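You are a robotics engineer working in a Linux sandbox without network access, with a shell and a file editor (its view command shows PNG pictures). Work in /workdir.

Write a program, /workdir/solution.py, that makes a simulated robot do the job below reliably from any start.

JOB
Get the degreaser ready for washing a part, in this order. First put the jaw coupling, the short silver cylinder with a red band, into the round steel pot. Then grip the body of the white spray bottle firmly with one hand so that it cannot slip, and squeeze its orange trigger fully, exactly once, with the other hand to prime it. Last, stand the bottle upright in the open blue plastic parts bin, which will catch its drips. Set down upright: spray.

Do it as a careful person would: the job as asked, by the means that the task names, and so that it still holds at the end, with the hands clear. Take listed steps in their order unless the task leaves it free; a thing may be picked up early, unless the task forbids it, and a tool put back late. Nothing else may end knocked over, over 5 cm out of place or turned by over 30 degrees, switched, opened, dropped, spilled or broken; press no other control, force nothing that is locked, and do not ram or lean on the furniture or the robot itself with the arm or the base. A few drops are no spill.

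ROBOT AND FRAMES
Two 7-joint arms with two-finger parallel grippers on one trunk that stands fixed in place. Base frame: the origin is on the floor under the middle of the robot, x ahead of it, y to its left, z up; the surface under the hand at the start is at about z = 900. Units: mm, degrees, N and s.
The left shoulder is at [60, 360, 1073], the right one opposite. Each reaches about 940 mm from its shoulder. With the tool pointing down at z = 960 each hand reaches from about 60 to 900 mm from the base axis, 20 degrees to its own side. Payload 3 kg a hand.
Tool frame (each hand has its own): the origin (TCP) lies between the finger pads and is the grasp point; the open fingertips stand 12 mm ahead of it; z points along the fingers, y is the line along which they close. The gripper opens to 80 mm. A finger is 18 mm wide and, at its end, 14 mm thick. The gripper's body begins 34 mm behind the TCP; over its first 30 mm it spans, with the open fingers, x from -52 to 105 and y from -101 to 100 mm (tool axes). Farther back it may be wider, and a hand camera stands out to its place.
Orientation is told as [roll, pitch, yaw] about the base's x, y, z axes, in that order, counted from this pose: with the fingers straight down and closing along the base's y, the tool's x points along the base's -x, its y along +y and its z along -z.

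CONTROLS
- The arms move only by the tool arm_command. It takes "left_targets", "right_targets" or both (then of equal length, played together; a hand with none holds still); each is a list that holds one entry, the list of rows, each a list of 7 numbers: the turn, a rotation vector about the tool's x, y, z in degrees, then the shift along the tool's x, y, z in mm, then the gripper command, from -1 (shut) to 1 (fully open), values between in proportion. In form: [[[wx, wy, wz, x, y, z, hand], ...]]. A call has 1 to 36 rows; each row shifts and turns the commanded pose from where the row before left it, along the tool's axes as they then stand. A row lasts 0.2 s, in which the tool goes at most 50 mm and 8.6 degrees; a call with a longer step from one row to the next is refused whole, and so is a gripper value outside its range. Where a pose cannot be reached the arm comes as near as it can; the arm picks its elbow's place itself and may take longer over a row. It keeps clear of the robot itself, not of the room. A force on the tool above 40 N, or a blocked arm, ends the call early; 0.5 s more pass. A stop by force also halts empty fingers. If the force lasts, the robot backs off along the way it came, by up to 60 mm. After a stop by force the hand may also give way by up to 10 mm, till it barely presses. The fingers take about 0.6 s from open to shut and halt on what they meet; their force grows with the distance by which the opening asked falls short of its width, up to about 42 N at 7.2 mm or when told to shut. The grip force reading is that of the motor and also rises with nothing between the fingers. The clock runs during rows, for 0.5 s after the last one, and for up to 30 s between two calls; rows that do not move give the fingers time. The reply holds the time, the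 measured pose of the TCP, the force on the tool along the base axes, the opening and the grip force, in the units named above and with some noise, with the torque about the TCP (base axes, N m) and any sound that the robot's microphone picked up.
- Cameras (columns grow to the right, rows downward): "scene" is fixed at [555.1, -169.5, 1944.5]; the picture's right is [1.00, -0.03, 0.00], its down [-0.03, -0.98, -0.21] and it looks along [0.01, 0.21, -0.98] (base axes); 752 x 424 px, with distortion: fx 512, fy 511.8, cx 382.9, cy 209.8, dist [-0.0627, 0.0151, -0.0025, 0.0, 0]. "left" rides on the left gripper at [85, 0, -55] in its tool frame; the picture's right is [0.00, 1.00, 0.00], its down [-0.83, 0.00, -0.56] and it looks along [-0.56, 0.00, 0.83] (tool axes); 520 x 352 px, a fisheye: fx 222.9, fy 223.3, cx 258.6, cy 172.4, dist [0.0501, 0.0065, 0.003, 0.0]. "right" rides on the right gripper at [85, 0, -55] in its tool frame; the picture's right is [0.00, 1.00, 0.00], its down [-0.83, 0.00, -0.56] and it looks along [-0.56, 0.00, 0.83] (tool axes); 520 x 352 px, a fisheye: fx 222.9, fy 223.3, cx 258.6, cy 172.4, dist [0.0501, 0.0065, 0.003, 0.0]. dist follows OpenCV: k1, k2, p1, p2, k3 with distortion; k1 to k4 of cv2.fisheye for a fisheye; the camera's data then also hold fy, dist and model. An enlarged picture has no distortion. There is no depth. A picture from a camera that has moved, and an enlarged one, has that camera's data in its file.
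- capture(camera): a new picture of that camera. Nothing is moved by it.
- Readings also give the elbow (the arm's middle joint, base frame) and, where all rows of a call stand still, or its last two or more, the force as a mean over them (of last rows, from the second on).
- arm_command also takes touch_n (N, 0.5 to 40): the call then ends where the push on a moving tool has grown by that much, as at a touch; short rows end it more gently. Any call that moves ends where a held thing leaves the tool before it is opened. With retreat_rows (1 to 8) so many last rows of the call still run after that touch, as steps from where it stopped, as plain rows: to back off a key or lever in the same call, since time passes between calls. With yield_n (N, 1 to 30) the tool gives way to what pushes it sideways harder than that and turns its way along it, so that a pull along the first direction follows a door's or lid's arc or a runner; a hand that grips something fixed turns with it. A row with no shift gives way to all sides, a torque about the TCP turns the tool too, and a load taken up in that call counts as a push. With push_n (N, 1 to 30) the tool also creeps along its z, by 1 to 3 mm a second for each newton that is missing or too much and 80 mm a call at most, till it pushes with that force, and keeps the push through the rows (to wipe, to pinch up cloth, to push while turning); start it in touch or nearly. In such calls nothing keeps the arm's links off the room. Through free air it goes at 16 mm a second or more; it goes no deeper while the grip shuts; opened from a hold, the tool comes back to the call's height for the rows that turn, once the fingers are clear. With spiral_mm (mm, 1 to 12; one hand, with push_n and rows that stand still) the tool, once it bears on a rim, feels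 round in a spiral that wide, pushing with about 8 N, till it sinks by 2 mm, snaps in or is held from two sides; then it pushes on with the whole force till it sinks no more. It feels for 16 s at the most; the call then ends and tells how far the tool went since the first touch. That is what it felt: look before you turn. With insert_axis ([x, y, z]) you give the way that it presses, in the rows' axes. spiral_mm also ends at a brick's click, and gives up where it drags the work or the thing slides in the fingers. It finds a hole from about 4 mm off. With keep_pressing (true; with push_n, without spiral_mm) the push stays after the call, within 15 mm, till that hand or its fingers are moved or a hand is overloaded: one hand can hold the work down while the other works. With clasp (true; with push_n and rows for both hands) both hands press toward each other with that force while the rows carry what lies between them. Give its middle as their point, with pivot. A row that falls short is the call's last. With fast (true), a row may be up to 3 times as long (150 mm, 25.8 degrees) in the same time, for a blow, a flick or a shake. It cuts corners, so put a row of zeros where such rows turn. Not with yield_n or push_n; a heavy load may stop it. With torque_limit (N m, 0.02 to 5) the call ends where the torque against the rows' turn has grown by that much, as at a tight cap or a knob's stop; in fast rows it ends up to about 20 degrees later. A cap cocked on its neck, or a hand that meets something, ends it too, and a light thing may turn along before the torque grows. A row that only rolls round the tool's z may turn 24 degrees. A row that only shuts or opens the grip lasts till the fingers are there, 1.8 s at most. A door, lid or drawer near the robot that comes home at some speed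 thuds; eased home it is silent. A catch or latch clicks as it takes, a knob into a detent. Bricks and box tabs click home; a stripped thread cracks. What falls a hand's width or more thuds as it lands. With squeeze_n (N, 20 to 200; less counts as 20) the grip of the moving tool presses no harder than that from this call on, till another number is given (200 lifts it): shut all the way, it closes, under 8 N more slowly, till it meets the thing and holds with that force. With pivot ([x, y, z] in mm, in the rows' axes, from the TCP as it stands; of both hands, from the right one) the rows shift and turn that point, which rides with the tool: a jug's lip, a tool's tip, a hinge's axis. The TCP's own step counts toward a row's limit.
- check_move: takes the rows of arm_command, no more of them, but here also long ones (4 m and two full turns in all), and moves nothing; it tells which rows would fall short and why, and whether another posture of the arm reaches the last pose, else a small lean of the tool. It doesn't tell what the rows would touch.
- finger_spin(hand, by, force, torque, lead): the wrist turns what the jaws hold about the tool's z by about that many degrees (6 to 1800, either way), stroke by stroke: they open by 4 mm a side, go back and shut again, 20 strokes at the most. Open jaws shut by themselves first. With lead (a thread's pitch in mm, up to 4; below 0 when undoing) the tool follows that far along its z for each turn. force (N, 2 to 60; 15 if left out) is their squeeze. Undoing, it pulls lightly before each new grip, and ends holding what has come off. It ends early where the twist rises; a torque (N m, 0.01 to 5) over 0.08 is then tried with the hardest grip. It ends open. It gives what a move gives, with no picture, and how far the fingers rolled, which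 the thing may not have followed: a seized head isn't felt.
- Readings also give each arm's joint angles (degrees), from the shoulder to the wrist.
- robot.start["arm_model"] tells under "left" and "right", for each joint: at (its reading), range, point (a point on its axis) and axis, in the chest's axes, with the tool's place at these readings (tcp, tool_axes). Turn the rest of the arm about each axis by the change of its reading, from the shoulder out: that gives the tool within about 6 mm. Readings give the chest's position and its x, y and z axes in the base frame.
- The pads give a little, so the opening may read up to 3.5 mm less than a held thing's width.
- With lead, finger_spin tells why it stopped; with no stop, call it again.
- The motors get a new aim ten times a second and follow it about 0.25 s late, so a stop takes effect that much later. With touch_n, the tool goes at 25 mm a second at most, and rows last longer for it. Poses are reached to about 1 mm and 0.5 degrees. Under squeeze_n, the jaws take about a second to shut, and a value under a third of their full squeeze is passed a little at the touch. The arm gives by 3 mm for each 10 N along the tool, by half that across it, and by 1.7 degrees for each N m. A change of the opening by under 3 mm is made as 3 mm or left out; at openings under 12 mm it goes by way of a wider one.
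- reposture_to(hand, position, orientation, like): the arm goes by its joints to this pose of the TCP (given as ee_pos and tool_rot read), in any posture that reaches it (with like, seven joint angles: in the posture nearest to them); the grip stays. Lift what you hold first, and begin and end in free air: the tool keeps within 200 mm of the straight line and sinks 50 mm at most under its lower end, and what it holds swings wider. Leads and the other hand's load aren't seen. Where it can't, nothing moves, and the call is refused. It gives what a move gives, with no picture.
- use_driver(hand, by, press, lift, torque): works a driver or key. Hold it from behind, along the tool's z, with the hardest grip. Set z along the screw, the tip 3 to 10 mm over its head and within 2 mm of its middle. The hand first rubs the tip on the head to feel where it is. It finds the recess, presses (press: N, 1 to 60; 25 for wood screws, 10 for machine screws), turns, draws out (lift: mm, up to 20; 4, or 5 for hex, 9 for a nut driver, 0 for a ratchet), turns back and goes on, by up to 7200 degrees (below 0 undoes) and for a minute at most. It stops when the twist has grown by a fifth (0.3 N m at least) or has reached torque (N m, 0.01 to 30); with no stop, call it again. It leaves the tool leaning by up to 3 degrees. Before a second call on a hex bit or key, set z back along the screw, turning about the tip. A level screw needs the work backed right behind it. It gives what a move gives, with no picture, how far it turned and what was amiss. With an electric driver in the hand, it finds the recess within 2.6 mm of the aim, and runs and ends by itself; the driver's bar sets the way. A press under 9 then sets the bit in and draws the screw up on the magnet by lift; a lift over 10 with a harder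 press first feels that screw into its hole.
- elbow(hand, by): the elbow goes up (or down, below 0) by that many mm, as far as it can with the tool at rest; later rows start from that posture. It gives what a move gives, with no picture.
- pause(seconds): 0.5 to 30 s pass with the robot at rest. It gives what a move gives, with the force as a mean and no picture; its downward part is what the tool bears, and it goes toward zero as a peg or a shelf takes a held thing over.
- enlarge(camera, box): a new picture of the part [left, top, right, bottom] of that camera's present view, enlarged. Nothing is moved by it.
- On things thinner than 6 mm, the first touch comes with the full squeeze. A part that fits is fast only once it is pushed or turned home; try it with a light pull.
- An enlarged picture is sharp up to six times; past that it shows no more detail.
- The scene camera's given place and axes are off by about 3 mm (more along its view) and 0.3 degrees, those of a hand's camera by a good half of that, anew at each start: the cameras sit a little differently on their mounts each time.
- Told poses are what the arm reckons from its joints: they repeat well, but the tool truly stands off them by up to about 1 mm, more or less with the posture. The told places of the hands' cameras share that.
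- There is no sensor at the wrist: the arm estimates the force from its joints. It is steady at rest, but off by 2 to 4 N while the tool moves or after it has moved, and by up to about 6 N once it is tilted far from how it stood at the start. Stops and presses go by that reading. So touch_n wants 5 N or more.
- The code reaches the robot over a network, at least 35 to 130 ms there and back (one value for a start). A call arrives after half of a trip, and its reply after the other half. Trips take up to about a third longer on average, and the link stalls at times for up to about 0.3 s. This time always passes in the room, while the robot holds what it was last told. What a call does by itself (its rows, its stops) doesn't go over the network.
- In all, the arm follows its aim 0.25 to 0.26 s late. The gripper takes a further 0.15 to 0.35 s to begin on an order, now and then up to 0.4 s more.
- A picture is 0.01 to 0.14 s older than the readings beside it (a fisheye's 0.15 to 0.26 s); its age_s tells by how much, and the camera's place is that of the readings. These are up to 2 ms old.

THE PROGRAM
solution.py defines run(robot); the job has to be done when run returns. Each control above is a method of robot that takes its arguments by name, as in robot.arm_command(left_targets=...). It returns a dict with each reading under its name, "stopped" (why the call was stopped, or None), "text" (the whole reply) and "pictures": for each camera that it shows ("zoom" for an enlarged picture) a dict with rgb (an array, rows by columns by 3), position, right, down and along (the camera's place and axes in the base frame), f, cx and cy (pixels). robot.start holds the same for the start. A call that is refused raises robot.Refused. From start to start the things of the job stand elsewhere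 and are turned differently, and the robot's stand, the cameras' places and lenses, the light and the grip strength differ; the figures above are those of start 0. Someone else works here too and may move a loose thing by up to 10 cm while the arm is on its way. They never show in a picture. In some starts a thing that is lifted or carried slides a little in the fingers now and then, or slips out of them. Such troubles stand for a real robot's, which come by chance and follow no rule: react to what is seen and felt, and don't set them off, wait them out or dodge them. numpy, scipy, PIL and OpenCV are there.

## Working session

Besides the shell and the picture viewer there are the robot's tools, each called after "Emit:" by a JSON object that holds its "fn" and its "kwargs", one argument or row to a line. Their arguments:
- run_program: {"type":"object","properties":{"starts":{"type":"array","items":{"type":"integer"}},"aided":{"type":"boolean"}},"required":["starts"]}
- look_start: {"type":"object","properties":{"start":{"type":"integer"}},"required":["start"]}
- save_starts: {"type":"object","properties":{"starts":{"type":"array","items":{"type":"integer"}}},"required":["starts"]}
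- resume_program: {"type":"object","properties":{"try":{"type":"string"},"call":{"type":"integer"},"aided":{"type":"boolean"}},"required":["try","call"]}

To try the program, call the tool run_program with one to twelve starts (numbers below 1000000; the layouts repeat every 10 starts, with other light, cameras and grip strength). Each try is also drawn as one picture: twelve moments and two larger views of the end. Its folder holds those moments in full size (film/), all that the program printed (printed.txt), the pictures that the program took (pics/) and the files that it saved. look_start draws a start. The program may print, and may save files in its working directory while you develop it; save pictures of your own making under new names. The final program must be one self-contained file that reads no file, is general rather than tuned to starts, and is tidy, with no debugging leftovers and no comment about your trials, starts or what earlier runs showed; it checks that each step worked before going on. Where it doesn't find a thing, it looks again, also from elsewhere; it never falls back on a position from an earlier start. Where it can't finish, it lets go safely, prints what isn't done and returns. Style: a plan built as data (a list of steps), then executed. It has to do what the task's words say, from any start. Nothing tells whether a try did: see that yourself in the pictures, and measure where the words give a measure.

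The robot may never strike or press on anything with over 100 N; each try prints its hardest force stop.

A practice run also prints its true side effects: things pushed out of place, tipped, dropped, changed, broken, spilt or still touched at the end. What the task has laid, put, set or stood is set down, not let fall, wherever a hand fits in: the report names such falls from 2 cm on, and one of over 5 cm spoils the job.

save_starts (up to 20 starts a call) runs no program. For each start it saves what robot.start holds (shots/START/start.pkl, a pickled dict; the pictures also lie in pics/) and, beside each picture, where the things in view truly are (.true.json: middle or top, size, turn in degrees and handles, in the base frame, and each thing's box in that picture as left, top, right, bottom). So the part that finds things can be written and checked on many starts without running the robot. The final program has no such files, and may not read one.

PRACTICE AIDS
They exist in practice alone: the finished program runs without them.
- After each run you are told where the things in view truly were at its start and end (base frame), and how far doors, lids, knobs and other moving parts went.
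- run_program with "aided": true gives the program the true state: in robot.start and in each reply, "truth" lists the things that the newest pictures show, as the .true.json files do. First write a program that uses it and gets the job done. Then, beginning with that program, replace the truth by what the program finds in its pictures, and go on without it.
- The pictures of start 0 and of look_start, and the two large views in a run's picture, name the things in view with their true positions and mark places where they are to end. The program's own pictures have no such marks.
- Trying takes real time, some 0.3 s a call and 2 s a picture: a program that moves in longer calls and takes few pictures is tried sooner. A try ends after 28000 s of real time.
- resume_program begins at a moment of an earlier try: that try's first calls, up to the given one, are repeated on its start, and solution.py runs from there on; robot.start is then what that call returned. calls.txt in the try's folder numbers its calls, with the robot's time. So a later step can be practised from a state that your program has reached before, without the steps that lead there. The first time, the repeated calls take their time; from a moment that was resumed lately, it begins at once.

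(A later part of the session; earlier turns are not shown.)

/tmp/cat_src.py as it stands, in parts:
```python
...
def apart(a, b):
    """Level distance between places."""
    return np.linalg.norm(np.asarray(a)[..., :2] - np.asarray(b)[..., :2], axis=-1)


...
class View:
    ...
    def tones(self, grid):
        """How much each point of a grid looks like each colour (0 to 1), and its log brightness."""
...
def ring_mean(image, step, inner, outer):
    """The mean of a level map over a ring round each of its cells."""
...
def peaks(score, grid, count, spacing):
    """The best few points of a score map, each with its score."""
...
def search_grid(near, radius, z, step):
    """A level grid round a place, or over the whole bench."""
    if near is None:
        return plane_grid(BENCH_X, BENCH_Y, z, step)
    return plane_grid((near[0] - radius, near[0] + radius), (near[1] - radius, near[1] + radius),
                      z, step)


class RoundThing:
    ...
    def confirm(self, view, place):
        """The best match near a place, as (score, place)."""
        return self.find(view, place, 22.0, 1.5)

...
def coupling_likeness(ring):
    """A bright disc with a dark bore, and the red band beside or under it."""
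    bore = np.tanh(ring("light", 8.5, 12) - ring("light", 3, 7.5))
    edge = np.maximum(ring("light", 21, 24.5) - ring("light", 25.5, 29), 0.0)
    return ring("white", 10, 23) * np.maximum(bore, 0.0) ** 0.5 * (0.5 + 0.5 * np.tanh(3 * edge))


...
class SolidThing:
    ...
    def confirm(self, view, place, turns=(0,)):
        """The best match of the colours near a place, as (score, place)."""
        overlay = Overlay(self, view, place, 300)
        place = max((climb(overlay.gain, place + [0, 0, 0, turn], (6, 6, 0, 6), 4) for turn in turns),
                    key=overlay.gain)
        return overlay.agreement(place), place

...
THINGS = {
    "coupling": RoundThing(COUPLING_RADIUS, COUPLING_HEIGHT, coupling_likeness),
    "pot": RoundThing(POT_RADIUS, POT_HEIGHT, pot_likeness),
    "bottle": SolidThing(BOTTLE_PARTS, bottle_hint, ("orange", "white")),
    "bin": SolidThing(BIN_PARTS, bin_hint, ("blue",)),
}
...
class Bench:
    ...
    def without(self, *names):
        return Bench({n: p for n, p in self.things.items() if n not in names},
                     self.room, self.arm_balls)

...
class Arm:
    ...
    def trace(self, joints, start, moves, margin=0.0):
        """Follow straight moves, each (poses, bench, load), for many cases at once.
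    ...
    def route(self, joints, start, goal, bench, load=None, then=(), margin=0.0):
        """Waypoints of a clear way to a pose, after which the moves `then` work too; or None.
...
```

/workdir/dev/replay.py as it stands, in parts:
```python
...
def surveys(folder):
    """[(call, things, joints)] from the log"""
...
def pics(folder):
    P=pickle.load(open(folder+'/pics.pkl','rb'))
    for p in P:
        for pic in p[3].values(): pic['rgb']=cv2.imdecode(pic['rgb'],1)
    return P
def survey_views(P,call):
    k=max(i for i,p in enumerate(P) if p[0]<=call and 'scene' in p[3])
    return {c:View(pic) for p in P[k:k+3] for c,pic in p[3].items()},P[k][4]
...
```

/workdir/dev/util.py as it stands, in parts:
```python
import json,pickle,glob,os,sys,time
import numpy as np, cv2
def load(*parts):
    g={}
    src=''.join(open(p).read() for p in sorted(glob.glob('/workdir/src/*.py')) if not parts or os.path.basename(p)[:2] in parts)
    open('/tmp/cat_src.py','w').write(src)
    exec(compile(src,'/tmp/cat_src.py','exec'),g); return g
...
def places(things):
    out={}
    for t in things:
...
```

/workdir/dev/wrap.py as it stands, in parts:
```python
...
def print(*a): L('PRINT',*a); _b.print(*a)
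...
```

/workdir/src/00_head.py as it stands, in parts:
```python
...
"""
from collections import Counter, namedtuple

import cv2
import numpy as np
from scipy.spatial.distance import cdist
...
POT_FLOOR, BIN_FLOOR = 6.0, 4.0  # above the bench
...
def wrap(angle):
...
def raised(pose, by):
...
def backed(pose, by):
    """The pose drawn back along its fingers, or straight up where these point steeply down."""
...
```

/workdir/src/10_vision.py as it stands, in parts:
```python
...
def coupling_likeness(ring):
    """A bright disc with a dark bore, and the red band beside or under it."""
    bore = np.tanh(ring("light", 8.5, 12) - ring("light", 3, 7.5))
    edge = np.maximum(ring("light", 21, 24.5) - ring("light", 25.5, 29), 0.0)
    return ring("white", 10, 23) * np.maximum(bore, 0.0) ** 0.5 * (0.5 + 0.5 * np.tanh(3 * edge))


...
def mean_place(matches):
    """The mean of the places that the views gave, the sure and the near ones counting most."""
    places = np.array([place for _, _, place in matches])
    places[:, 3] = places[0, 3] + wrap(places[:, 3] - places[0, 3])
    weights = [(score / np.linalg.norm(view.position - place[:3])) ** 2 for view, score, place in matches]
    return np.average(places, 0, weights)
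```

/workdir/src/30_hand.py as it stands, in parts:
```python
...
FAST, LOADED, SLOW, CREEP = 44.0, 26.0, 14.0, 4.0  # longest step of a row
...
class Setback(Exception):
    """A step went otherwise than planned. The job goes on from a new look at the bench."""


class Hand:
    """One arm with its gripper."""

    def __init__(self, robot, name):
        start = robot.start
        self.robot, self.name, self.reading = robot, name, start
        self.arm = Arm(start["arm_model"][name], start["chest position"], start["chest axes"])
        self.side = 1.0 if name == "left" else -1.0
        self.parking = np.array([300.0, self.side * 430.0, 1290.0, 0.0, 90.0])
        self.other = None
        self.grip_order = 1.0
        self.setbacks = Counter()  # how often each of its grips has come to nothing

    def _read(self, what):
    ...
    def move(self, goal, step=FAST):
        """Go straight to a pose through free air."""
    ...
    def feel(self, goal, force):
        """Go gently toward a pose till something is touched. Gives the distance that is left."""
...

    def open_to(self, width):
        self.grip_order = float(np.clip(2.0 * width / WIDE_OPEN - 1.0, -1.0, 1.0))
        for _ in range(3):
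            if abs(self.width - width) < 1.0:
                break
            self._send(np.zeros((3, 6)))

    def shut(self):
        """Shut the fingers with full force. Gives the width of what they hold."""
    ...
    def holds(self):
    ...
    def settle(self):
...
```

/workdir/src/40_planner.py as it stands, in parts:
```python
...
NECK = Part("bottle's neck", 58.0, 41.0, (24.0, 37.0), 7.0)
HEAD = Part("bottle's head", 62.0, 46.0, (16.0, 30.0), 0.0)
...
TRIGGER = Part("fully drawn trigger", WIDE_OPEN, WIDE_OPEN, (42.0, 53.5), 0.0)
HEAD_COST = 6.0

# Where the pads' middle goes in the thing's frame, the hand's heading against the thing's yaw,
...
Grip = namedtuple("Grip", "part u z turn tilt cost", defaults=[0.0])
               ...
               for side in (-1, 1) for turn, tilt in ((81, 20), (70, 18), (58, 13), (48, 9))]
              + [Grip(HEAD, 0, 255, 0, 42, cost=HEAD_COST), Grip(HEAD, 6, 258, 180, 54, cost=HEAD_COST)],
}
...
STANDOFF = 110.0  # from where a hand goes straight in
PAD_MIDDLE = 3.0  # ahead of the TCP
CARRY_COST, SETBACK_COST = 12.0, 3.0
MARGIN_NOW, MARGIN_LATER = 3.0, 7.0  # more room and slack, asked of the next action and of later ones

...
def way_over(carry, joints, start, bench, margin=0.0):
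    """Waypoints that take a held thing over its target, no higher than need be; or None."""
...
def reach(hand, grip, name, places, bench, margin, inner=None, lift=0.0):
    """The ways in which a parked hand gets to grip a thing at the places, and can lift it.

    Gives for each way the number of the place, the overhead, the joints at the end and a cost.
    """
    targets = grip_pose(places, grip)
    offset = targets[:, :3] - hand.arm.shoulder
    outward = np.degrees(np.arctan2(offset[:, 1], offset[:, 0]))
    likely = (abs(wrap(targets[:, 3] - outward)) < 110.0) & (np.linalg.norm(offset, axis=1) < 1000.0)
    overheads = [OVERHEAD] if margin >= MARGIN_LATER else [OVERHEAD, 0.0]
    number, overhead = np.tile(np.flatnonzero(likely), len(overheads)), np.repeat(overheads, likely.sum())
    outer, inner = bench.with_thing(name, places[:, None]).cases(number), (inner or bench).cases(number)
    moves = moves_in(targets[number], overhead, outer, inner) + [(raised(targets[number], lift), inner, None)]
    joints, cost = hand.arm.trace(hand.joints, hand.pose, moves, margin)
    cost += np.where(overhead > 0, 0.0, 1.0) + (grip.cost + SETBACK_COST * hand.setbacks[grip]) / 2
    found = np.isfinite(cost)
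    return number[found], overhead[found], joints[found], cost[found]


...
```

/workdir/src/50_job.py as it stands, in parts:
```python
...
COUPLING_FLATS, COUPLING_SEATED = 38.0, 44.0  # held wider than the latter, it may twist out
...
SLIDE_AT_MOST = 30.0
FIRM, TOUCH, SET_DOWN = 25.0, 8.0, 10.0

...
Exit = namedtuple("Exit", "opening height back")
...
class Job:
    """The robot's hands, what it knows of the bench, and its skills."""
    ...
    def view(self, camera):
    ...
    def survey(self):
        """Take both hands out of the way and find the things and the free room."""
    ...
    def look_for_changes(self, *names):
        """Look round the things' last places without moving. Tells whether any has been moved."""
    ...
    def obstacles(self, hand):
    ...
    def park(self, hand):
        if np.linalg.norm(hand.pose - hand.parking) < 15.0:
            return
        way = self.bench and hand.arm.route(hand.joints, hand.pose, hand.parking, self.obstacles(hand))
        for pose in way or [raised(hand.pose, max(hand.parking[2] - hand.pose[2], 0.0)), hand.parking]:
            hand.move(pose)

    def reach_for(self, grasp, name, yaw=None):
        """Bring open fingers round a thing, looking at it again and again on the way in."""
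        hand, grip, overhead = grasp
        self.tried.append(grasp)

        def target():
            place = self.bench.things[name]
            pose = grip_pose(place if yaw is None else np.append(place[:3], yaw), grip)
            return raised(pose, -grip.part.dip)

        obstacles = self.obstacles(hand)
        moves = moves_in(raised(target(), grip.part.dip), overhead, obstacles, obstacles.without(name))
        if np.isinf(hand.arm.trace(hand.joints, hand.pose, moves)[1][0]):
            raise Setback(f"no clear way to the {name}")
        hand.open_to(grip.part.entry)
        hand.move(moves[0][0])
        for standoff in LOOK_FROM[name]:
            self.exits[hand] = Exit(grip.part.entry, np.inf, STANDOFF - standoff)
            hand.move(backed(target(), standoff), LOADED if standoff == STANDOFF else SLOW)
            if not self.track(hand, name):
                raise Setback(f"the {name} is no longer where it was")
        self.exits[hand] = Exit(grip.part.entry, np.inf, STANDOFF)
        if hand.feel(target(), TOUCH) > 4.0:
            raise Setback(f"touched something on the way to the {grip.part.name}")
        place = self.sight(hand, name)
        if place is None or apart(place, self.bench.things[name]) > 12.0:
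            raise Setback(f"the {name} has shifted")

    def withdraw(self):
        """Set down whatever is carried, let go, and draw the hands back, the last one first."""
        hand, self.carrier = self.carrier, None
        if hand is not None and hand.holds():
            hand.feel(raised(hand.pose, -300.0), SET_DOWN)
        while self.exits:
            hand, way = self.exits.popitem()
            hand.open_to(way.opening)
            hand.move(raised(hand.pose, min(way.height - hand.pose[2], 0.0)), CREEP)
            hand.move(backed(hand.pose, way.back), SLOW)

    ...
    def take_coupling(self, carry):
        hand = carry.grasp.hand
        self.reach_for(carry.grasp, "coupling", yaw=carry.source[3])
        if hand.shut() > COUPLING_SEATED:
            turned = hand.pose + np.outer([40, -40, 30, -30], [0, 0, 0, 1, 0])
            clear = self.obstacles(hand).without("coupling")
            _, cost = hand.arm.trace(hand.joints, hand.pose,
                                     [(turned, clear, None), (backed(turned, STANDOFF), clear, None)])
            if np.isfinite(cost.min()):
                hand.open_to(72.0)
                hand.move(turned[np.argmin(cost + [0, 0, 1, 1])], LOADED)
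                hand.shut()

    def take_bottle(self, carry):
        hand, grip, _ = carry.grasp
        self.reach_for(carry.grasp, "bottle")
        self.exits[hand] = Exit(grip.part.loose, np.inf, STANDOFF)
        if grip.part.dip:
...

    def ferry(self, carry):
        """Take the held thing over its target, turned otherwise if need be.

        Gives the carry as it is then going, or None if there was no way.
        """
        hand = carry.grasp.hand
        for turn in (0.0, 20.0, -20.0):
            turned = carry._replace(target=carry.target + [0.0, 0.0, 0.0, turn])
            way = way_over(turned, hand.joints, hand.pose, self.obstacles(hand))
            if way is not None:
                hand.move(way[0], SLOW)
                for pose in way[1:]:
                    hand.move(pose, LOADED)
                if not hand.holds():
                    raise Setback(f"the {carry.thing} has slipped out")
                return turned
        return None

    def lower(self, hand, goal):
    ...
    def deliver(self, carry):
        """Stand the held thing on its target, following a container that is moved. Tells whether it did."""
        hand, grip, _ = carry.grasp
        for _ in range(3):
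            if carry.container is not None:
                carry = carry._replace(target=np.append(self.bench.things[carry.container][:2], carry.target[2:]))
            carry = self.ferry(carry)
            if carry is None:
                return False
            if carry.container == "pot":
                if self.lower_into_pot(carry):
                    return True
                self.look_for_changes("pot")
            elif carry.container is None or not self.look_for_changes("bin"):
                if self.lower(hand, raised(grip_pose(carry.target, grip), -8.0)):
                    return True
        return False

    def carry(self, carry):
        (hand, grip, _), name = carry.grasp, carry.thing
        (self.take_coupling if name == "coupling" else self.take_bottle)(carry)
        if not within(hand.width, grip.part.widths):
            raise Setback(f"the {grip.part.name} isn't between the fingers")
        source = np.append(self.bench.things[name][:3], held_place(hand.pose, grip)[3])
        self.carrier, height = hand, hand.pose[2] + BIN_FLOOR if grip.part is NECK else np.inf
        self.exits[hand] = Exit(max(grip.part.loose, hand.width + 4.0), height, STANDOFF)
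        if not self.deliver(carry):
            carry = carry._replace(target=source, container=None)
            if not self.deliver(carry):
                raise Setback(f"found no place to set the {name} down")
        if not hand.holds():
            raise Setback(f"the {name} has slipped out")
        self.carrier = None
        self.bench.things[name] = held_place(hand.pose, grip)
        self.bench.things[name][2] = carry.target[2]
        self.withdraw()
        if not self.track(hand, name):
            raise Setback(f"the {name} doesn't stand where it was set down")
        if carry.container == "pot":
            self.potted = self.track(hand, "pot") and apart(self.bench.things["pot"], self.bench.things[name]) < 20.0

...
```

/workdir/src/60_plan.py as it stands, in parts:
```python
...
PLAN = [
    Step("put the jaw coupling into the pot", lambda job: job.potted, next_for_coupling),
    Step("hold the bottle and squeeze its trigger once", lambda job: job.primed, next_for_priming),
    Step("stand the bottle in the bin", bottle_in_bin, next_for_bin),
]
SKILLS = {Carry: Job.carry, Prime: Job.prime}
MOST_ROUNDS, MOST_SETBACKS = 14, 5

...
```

```bash
cd /workdir && cat > /tmp/a.py <<'EOF'
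import sys; sys.path.insert(0,'dev')
from replay import *
import glob
th=THINGS['coupling']
for f in sorted(glob.glob('runs/011_*'))+sorted(glob.glob('runs/010_*')):
    P=pics(f); sv=surveys(f)
    for call,things,_ in sv:
        if 'coupling' not in things: continue
        views,T=survey_views(P,call); t=T['coupling']*[1,1,1,0]
        out=[]
        for c,v in views.items():
            grid=search_grid(None,0,956.,2.0); tones=v.tones(grid)
            s=coupling_likeness(lambda t,a,b: ring_mean(tones[t],2.0,a,b)); s[apart(grid,t)<30]=0
            sc,p=peaks(s,grid,1,2)[0]; sup=[round(th.confirm(w,np.r_[p[:2],900,0])[0],2) for w in views.values()]
            if sc>0.2: out.append((c,p[:2].tolist(),sup))
        print(f[5:],call,t[:2],[round(th.confirm(v,t)[0],2) for v in views.values()],'false',out)
EOF
python /tmp/a.py
```

```text
011_start0 10 [ 775. -229.] [0.91, 0.29, 0.46] false [('scene', [782.0, 160.0], [0.24, 0.02, 0.07]), ('left', [628.0, 6.0], [0.06, 0.22, 0.04]), ('right', [668.0, 44.0], [0.0, 0.03, 0.26])]
011_start1 11 [ 690. -462.] [0.67, 0.38, 0.52] false [('scene', [490.0, -454.0], [0.25, 0.03, 0.0]), ('left', [510.0, 384.0], [0.0, 0.3, 0.05]), ('right', [674.0, -90.0], [0.03, 0.06, 0.3])]
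011_start13 10 [ 756. -225.] [0.9, 0.37, 0.56] false [('scene', [828.0, 134.0], [0.23, 0.0, 0.12]), ('left', [486.0, -424.0], [0.0, 0.24, 0.01]), ('right', [710.0, 36.0], [0.0, 0.07, 0.25])]
011_start16 10 [ 773. -247.] [0.87, 0.22, 0.52] false [('scene', [620.0, -236.0], [0.35, 0.0, 0.0]), ('right', [682.0, 56.0], [0.11, 0.05, 0.29])]
011_start2 11 [ 705. -166.] [0.94, 0.54, 0.0] false [('left', [440.0, -380.0], [0.0, 0.25, 0.0]), ('right', [542.0, 378.0], [0.12, 0.04, 0.22])]
011_start3 10 [ 756. -225.] [0.87, 0.47, 0.52] false [('scene', [824.0, 138.0], [0.21, 0.0, 0.09]), ('right', [708.0, 30.0], [0.0, 0.0, 0.23])]
011_start4 10 [ 713. -268.] [0.91, 0.26, 0.57] false [('scene', [810.0, -174.0], [0.29, 0.06, 0.04])]
011_start5 10 [ 633. -123.] [0.86, 0.32, 0.46] false [('scene', [418.0, -450.0], [0.23, 0.0, 0.02]), ('left', [1036.0, -166.0], [0.0, 0.21, 0.0]), ('right', [378.0, -518.0], [0.04, 0.0, 0.2])]
011_start5 34 [ 633. -123.] [0.86, 0.32, 0.48] false [('scene', [418.0, -450.0], [0.24, 0.0, 0.02]), ('left', [1036.0, -166.0], [0.0, 0.21, 0.0]), ('right', [378.0, -518.0], [0.05, 0.0, 0.2])]
011_start6 10 [ 773. -247.] [0.93, 0.3, 0.55] false [('scene', [544.0, 4.0], [0.23, 0.1, 0.16]), ('right', [688.0, 62.0], [0.08, 0.06, 0.29])]
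011_start6 30 [ 736. -294.] [0.93, 0.29, 0.56] false [('scene', [544.0, 4.0], [0.23, 0.1, 0.13]), ('right', [686.0, 60.0], [0.08, 0.06, 0.26])]
011_start6 60 [ 744. -288.] [0.93, 0.31, 0.1] false [('scene', [544.0, 4.0], [0.23, 0.11, 0.15]), ('right', [686.0, 60.0], [0.08, 0.06, 0.28])]
011_start6 92 [ 749. -280.] [0.92, 0.29, 0.56] false [('scene', [544.0, 4.0], [0.24, 0.11, 0.16]), ('right', [688.0, 62.0], [0.08, 0.06, 0.26])]
011_start7 10 [ 749. -318.] [0.92, 0.21, 0.33] false [('scene', [656.0, -456.0], [0.25, 0.08, 0.01]), ('right', [532.0, -242.0], [0.13, 0.06, 0.28])]
011_start7 49 [ 749. -318.] [0.92, 0.25, 0.32] false [('scene', [418.0, 186.0], [0.29, 0.06, 0.06]), ('left', [484.0, -422.0], [0.01, 0.21, 0.0]), ('right', [490.0, -484.0], [0.07, 0.02, 0.24])]
011_start8 10 [649. 133.] [0.8, 0.58, 0.29] false [('scene', [398.0, 526.0], [0.25, 0.05, 0.0]), ('left', [676.0, 108.0], [0.09, 0.36, 0.04]), ('right', [530.0, -438.0], [0.01, 0.01, 0.22])]
011_start9 10 [ 770. -253.] [0.77, 0.12, 0.45] false [('scene', [744.0, -238.0], [0.26, 0.12, 0.13]), ('left', [508.0, 386.0], [0.05, 0.28, 0.03]), ('right', [446.0, -522.0], [0.04, 0.0, 0.2])]
011_start9 31 [ 680. -223.] [0.6, 0.34, 0.58] false [('scene', [680.0, -180.0], [0.21, 0.25, 0.09]), ('left', [508.0, 386.0], [0.05, 0.28, 0.02]), ('right', [334.0, -560.0], [0.0, 0.0, 0.21])]
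010_start0 10 [ 775. -229.] [0.91, 0.29, 0.46] false [('scene', [782.0, 160.0], [0.24, 0.02, 0.07]), ('left', [628.0, 8.0], [0.07, 0.22, 0.04]), ('right', [668.0, 44.0], [0.0, 0.03, 0.26])]
010_start2 11 [ 705. -166.] [0.94, 0.5, 0.0] false [('left', [440.0, -378.0], [0.0, 0.28, 0.0]), ('right', [538.0, 376.0], [0.14, 0.03, 0.22])]
010_start2 41 [495.  73.] [0.93, 0.78, 0.33] false [('left', [440.0, -378.0], [0.0, 0.25, 0.0]), ('right', [538.0, 376.0], [0.13, 0.03, 0.22])]
010_start4 10 [ 713. -268.] [0.91, 0.27, 0.65] false [('scene', [810.0, -174.0], [0.29, 0.06, 0.04])]
010_start5 10 [ 633. -123.] [0.86, 0.31, 0.48] false [('scene', [418.0, -450.0], [0.23, 0.0, 0.02]), ('left', [1036.0, -166.0], [0.0, 0.22, 0.0])]
010_start6 10 [ 773. -247.] [0.93, 0.3, 0.55] false [('scene', [544.0, 4.0], [0.23, 0.1, 0.16]), ('right', [688.0, 62.0], [0.08, 0.06, 0.29])]
010_start7 10 [ 749. -318.] [0.92, 0.21, 0.33] false [('scene', [656.0, -456.0], [0.25, 0.07, 0.01]), ('left', [482.0, -420.0], [0.01, 0.2, 0.0]), ('right', [532.0, -242.0], [0.13, 0.06, 0.28])]
010_start7 52 [ 749. -318.] [0.92, 0.23, 0.32] false [('scene', [450.0, 102.0], [0.28, 0.08, 0.14]), ('left', [752.0, -234.0], [0.05, 0.2, 0.07]), ('right', [490.0, 56.0], [0.0, 0.08, 0.21])]
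010_start9 10 [ 770. -253.] [0.77, 0.13, 0.47] false [('scene', [744.0, -238.0], [0.26, 0.12, 0.13]), ('left', [508.0, 386.0], [0.05, 0.28, 0.04]), ('right', [446.0, -520.0], [0.04, 0.0, 0.21])]
010_start9 32 [ 686. -222.] [0.3, 0.31, 0.56] false [('left', [508.0, 386.0], [0.06, 0.27, 0.04]), ('right', [334.0, -560.0], [0.0, 0.0, 0.2])]
010_start9 122 [ 686. -221.] [0.26, 0.31, 0.12] false [('left', [508.0, 386.0], [0.06, 0.28, 0.03]), ('right', [704.0, -128.0], [0.12, 0.07, 0.2])]
010_start9 213 [ 684. -221.] [0.33, 0.32, 0.25] false [('left', [508.0, 386.0], [0.05, 0.28, 0.04]), ('right', [446.0, -520.0], [0.04, 0.0, 0.21])]
010_start9 299 [ 681. -222.] [0.48, 0.33, 0.44] false [('scene', [682.0, -182.0], [0.21, 0.26, 0.1]), ('left', [510.0, 386.0], [0.06, 0.28, 0.03]), ('right', [704.0, -130.0], [0.12, 0.08, 0.21])]
010_start9 386 [ 680. -221.] [0.51, 0.33, 0.36] false [('scene', [682.0, -182.0], [0.2, 0.26, 0.11]), ('left', [508.0, 388.0], [0.06, 0.28, 0.04]), ('right', [334.0, -560.0], [0.0, 0.0, 0.21])]
010_start9 475 [ 680. -219.] [0.5, 0.32, 0.53] false [('scene', [680.0, -180.0], [0.22, 0.25, 0.13]), ('left', [508.0, 388.0], [0.05, 0.28, 0.04]), ('right', [706.0, -128.0], [0.12, 0.04, 0.21])]
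010_start9 563 [ 680. -218.] [0.5, 0.32, 0.53] false [('scene', [680.0, -180.0], [0.21, 0.27, 0.15]), ('left', [508.0, 386.0], [0.05, 0.28, 0.05]), ('right', [704.0, -130.0], [0.12, 0.07, 0.21])]
010_start9 651 [ 679. -216.] [0.46, 0.33, 0.41] false [('scene', [680.0, -180.0], [0.22, 0.26, 0.15]), ('left', [508.0, 388.0], [0.05, 0.28, 0.04]), ('right', [704.0, -130.0], [0.12, 0.08, 0.21])]
010_start9 737 [ 678. -214.] [0.47, 0.32, 0.48] false [('scene', [680.0, -180.0], [0.25, 0.27, 0.18]), ('left', [508.0, 388.0], [0.06, 0.28, 0.04]), ('right', [704.0, -128.0], [0.12, 0.07, 0.21])]
010_start9 830 [ 677. -214.] [0.55, 0.33, 0.42] false [('scene', [682.0, -182.0], [0.25, 0.28, 0.17]), ('left', [508.0, 386.0], [0.05, 0.28, 0.05]), ('right', [704.0, -130.0], [0.12, 0.07, 0.22])]
010_start9 923 [ 677. -212.] [0.53, 0.33, 0.5] false [('scene', [680.0, -180.0], [0.27, 0.28, 0.2]), ('left', [672.0, -172.0], [0.26, 0.28, 0.21]), ('right', [704.0, -130.0], [0.12, 0.07, 0.22])]
010_start9 1012 [ 675. -210.] [0.57, 0.32, 0.48] false [('scene', [680.0, -180.0], [0.29, 0.28, 0.21]), ('left', [508.0, 388.0], [0.05, 0.28, 0.04]), ('right', [654.0, -186.0], [0.21, 0.27, 0.23])]
010_start9 1099 [ 674. -208.] [0.6, 0.33, 0.52] false [('scene', [680.0, -178.0], [0.3, 0.28, 0.2]), ('left', [672.0, -172.0], [0.31, 0.28, 0.21]), ('right', [656.0, -184.0], [0.26, 0.28, 0.22])]
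010_start9 1186 [ 673. -207.] [0.64, 0.32, 0.48] false [('scene', [682.0, -178.0], [0.32, 0.28, 0.17]), ('left', [670.0, -170.0], [0.32, 0.28, 0.19]), ('right', [704.0, -130.0], [0.12, 0.07, 0.22])]
010_start9 1274 [ 673. -207.] [0.67, 0.33, 0.48] false [('scene', [682.0, -178.0], [0.33, 0.29, 0.16]), ('left', [670.0, -170.0], [0.33, 0.29, 0.18]), ('right', [334.0, -560.0], [0.0, 0.0, 0.21])]
010_start9 1362 [ 672. -205.] [0.69, 0.32, 0.51] false [('scene', [680.0, -176.0], [0.31, 0.28, 0.16]), ('left', [670.0, -170.0], [0.32, 0.29, 0.16]), ('right', [704.0, -130.0], [0.13, 0.08, 0.22])]
010_start9 1448 [459. 148.] [0.92, 0.79, 0.52] false [('scene', [428.0, 156.0], [0.33, 0.3, 0.24]), ('left', [434.0, 128.0], [0.32, 0.36, 0.14]), ('right', [494.0, 156.0], [0.3, 0.31, 0.27])]
010_start9 1488 [459. 148.] [0.92, 0.79, 0.52] false [('scene', [428.0, 156.0], [0.33, 0.31, 0.23]), ('left', [434.0, 128.0], [0.32, 0.36, 0.13]), ('right', [496.0, 158.0], [0.3, 0.3, 0.26])]
010_start9 1528 [459. 148.] [0.92, 0.79, 0.52] false [('scene', [428.0, 156.0], [0.33, 0.3, 0.22]), ('left', [434.0, 128.0], [0.32, 0.35, 0.13]), ('right', [460.0, 190.0], [0.31, 0.19, 0.26])]
010_start9 1568 [459. 148.] [0.92, 0.8, 0.53] false [('scene', [428.0, 156.0], [0.33, 0.3, 0.24]), ('left', [434.0, 128.0], [0.31, 0.35, 0.14]), ('right', [438.0, 178.0], [0.32, 0.18, 0.26])]
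010_start9 1610 [459. 148.] [0.92, 0.79, 0.52] false [('scene', [428.0, 156.0], [0.33, 0.3, 0.23]), ('left', [434.0, 128.0], [0.32, 0.35, 0.13]), ('right', [494.0, 158.0], [0.31, 0.3, 0.28])]
010_start9 1652 [459. 148.] [0.92, 0.8, 0.51] false [('scene', [428.0, 156.0], [0.33, 0.31, 0.23]), ('left', [434.0, 128.0], [0.32, 0.36, 0.12]), ('right', [460.0, 190.0], [0.31, 0.19, 0.27])]
010_start9 1694 [459. 148.] [0.92, 0.8, 0.51] false [('scene', [428.0, 156.0], [0.33, 0.29, 0.24]), ('left', [434.0, 128.0], [0.32, 0.36, 0.14]), ('right', [438.0, 178.0], [0.32, 0.18, 0.25])]
```

```bash
cd /workdir && python - <<'EOF'
import re
def sub(path, old, new, count=1):
    s=open(path).read(); assert s.count(old)>=1, (path, old); assert count!=1 or s.count(old)==1,(path,old,'many'); open(path,'w').write(s.replace(old,new))
V='src/10_vision.py'
sub(V,'''    """A bright disc with a dark bore, and the red band beside or under it."""
''','''    """A bright disc with a dark bore."""
    disc = (ring("white", 10, 23) + ring("grey", 10, 23)) / 2
''')
sub(V,'return ring("white", 10, 23) * np.maximum(bore','return disc * np.maximum(bore')
sub(V,'''    """The mean of the places that the views gave, the sure and the near ones counting most."""
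    places = np.array([place for _, _, place in matches])
    places[:, 3] = places[0, 3] + wrap(places[:, 3] - places[0, 3])
    weights = [(score / np.linalg.norm(view.position - place[:3])) ** 2 for view, score, place in matches]
    return np.average(places, 0, weights)
''','''    """The mean of the places that agree with the surest, the sure and near views counting most."""
    views, scores, places = map(np.array, zip(*matches))
    surest = places[np.argmax(scores)]
    offsets = places - surest
    offsets[:, 3] = wrap(offsets[:, 3])
    distances = np.linalg.norm([view.position - surest[:3] for view in views], axis=1)
    return surest + np.average(offsets, 0, (scores / distances) ** 2 * (abs(offsets[:, 3]) < 15.0))
''')
H='src/30_hand.py'
sub(H,'''    """A step went otherwise than planned. The job goes on from a new look at the bench."""
''','''    """A step went otherwise than planned. The job goes on from a new look at the bench."""

    blame = 1  # how much it counts against the grips that were tried


class DeadEnd(Setback):
    """A setback that would come again with the same grip."""

    blame = 3
''')
sub(H,'''        self.other = None
''','''        self.parked_joints = None
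        self.other = None
''')
sub(H,'''        self.setbacks = Counter()  # how often each of its grips has come to nothing
''','''        self.blame = Counter()  # for each grip, since the last action that worked
''')
sub(H,'''    def open_to(self, width):''','''    def restore_posture(self):
        """Take the posture that the arm had when it was first parked, so that plans stay good."""
        if self.parked_joints is None:
            self.parked_joints = self.joints
        if np.degrees(abs(self.joints - self.parked_joints).max()) > 1.5:
            with suppress(self.robot.Refused):
                self.reading = self.robot.reposture_to(
                    hand=self.name, position=self.parking[:3].tolist(), orientation=[0, 0, 0],
                    like=np.degrees(self.parked_joints).tolist())

    def open_to(self, width):''')
sub('src/00_head.py','from collections import Counter, namedtuple\n','from collections import Counter, namedtuple\nfrom contextlib import suppress\nfrom itertools import product\n')
P='src/40_planner.py'
sub(P,'HEAD_COST = 6.0\n','')
sub(P,'Grip(HEAD, 0, 255, 0, 42, cost=HEAD_COST), Grip(HEAD, 6, 258, 180, 54, cost=HEAD_COST)','Grip(HEAD, 0, 255, 0, 42, cost=6.0), Grip(HEAD, 6, 258, 180, 54, cost=6.0)')
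sub(P,'CARRY_COST, SETBACK_COST = 12.0, 3.0','CARRY_COST = 12.0')
sub(P,'(grip.cost + SETBACK_COST * hand.setbacks[grip]) / 2','(grip.cost + hand.blame[grip] ** 3) / 2')
J='src/50_job.py'
sub(J,'FIRM, TOUCH, SET_DOWN = 25.0, 8.0, 10.0','FIRM, TOUCH, SET_DOWN = 12.0, 8.0, 10.0')
sub(J,'''        if np.linalg.norm(hand.pose - hand.parking) < 15.0:
            return
        way = self.bench and hand.arm.route(hand.joints, hand.pose, hand.parking, self.obstacles(hand))
        for pose in way or [raised(hand.pose, max(hand.parking[2] - hand.pose[2], 0.0)), hand.parking]:
            hand.move(pose)
''','''        start, goal = hand.pose, hand.parking
        if np.linalg.norm(goal - start) > 15.0:
            way = self.bench and hand.arm.route(hand.joints, start, goal, self.obstacles(hand))
            for pose in way or [raised(start, max(goal[2] - start[2], 0.0)), goal]:
                hand.move(pose)
        hand.restore_posture()
''')
sub(J,'raise Setback(f"no clear way to the {name}")','raise DeadEnd(f"no clear way to the {name}")')
sub(J,'''        if hand is not None and hand.holds():
            hand.feel(raised(hand.pose, -300.0), SET_DOWN)
''','''        if hand is not None:
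            hand.settle()
            if hand.holds():
                hand.feel(raised(hand.pose, -300.0), SET_DOWN)
''')
sub(J,'''        if hand.shut() > COUPLING_SEATED:
            turned = hand.pose + np.outer([40, -40, 30, -30], [0, 0, 0, 1, 0])
            clear = self.obstacles(hand).without("coupling")
            _, cost = hand.arm.trace(hand.joints, hand.pose,
                                     [(turned, clear, None), (backed(turned, STANDOFF), clear, None)])
            if np.isfinite(cost.min()):
                hand.open_to(72.0)
                hand.move(turned[np.argmin(cost + [0, 0, 1, 1])], LOADED)
                hand.shut()
''','''        hand.shut()
        for _ in range(3):
            if hand.width < COUPLING_SEATED:
                return
            turned = hand.pose + np.outer([40, -40, 25, -25], [0, 0, 0, 1, 0])
            clear = self.obstacles(hand).without("coupling")
            moves = [(turned, clear, None), (backed(turned, STANDOFF), clear, None)]
            _, cost = hand.arm.trace(hand.joints, hand.pose, moves)
            if np.isinf(cost.min()):
                return
            hand.open_to(76.0)
            hand.move(turned[np.argmin(cost + [0, 0, 1, 1])], LOADED)
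            hand.shut()
''')
sub(J,'''    def ferry(self, carry):
        """Take the held thing over its target, turned otherwise if need be.

        Gives the carry as it is then going, or None if there was no way.
        """
        hand = carry.grasp.hand
        for turn in (0.0, 20.0, -20.0):
            turned = carry._replace(target=carry.target + [0.0, 0.0, 0.0, turn])
            way = way_over(turned, hand.joints, hand.pose, self.obstacles(hand))
            if way is not None:
                hand.move(way[0], SLOW)
                for pose in way[1:]:
                    hand.move(pose, LOADED)
                if not hand.holds():
                    raise Setback(f"the {carry.thing} has slipped out")
                return turned
        return None
''','''    def way_for(self, carry):
        """The carry, with its target turned if need be, and its waypoints from here; or two Nones."""
        hand = carry.grasp.hand
        for margin, turn in product((0.0, MARGIN_AT_A_PINCH), (0.0, 20.0, -20.0)):
            turned = carry._replace(target=carry.target + [0.0, 0.0, 0.0, turn])
            way = way_over(turned, hand.joints, hand.pose, self.obstacles(hand), margin)
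            if way is not None:
                return turned, way
        return None, None
''')
sub(J,'''            carry = self.ferry(carry)
            if carry is None:
                return False
''','''            carry, way = self.way_for(carry)
            if way is None:
                return False
            for pose in way:
                hand.move(pose, SLOW if pose is way[0] else LOADED)
            if not hand.holds():
                raise Setback(f"the {carry.thing} has slipped out")
''')
sub(J,'''        self.carrier, height = hand, hand.pose[2] + BIN_FLOOR if grip.part is NECK else np.inf
        self.exits[hand] = Exit(max(grip.part.loose, hand.width + 4.0), height, STANDOFF)
        if not self.deliver(carry):
            carry = carry._replace(target=source, container=None)
            if not self.deliver(carry):
                raise Setback(f"found no place to set the {name} down")
        if not hand.holds():''','''        if self.way_for(carry)[1] is None:
            raise DeadEnd(f"no clear way on with the {name}")
        self.carrier, height = hand, hand.pose[2] + BIN_FLOOR if grip.part is NECK else np.inf
        self.exits[hand] = Exit(max(grip.part.loose, hand.width + 4.0), height, STANDOFF)
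        if not self.deliver(carry):
            self.deliver(carry._replace(target=source, container=None))
            raise Setback(f"the {name} couldn't be set down where it was meant to go")
        if not hand.holds():''')
sub(P,'MARGIN_NOW, MARGIN_LATER = 3.0, 7.0  # more room and slack, asked of the next action and of later ones','''# More room and slack than the least: asked of the next action, of later ones, and of one under way
MARGIN_NOW, MARGIN_LATER, MARGIN_AT_A_PINCH = 3.0, 7.0, -2.5''')
L='src/60_plan.py'
s=open(L).read(); i=s.index('MOST_ROUNDS')
s=s[:i]+'''MOST_ACTIONS, MOST_SETBACKS = 20, 8


def recover(job, setback):
    """Let go of everything and note what has moved, so that the hands can leave safely."""
    print("Setback:", setback)
    for hand, grip, _ in job.tried:
        hand.blame[grip] += getattr(setback, "blame", 1)
    try:
        job.withdraw()
        if job.bench is not None:
            job.look_for_changes(*job.bench.things)
    except (Setback, job.robot.Refused) as trouble:
        print("While letting go:", trouble)


def run(robot):
    job, steps, actions, setbacks = Job(robot), list(PLAN), 0, 0
    while setbacks <= MOST_SETBACKS:
        try:
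            job.survey()
            while steps and steps[0].is_done(job):
                print("Done:", steps.pop(0).aim)
            if not steps or actions == MOST_ACTIONS or setbacks == MOST_SETBACKS:
                break
            action, actions = steps[0].next_action(job), actions + 1
            if action is None:
                raise Setback("found no way to reach the things")
            SKILLS[type(action)](job, action)
            for hand in job.hands:
                hand.blame.clear()
        except (Setback, robot.Refused) as setback:
            recover(job, setback)
            setbacks += 1
    for step in steps:
        print("Not done:", step.aim)
'''
open(L,'w').write(s)
EOF
./build.sh dev
```

```text
1490 solution.py
```

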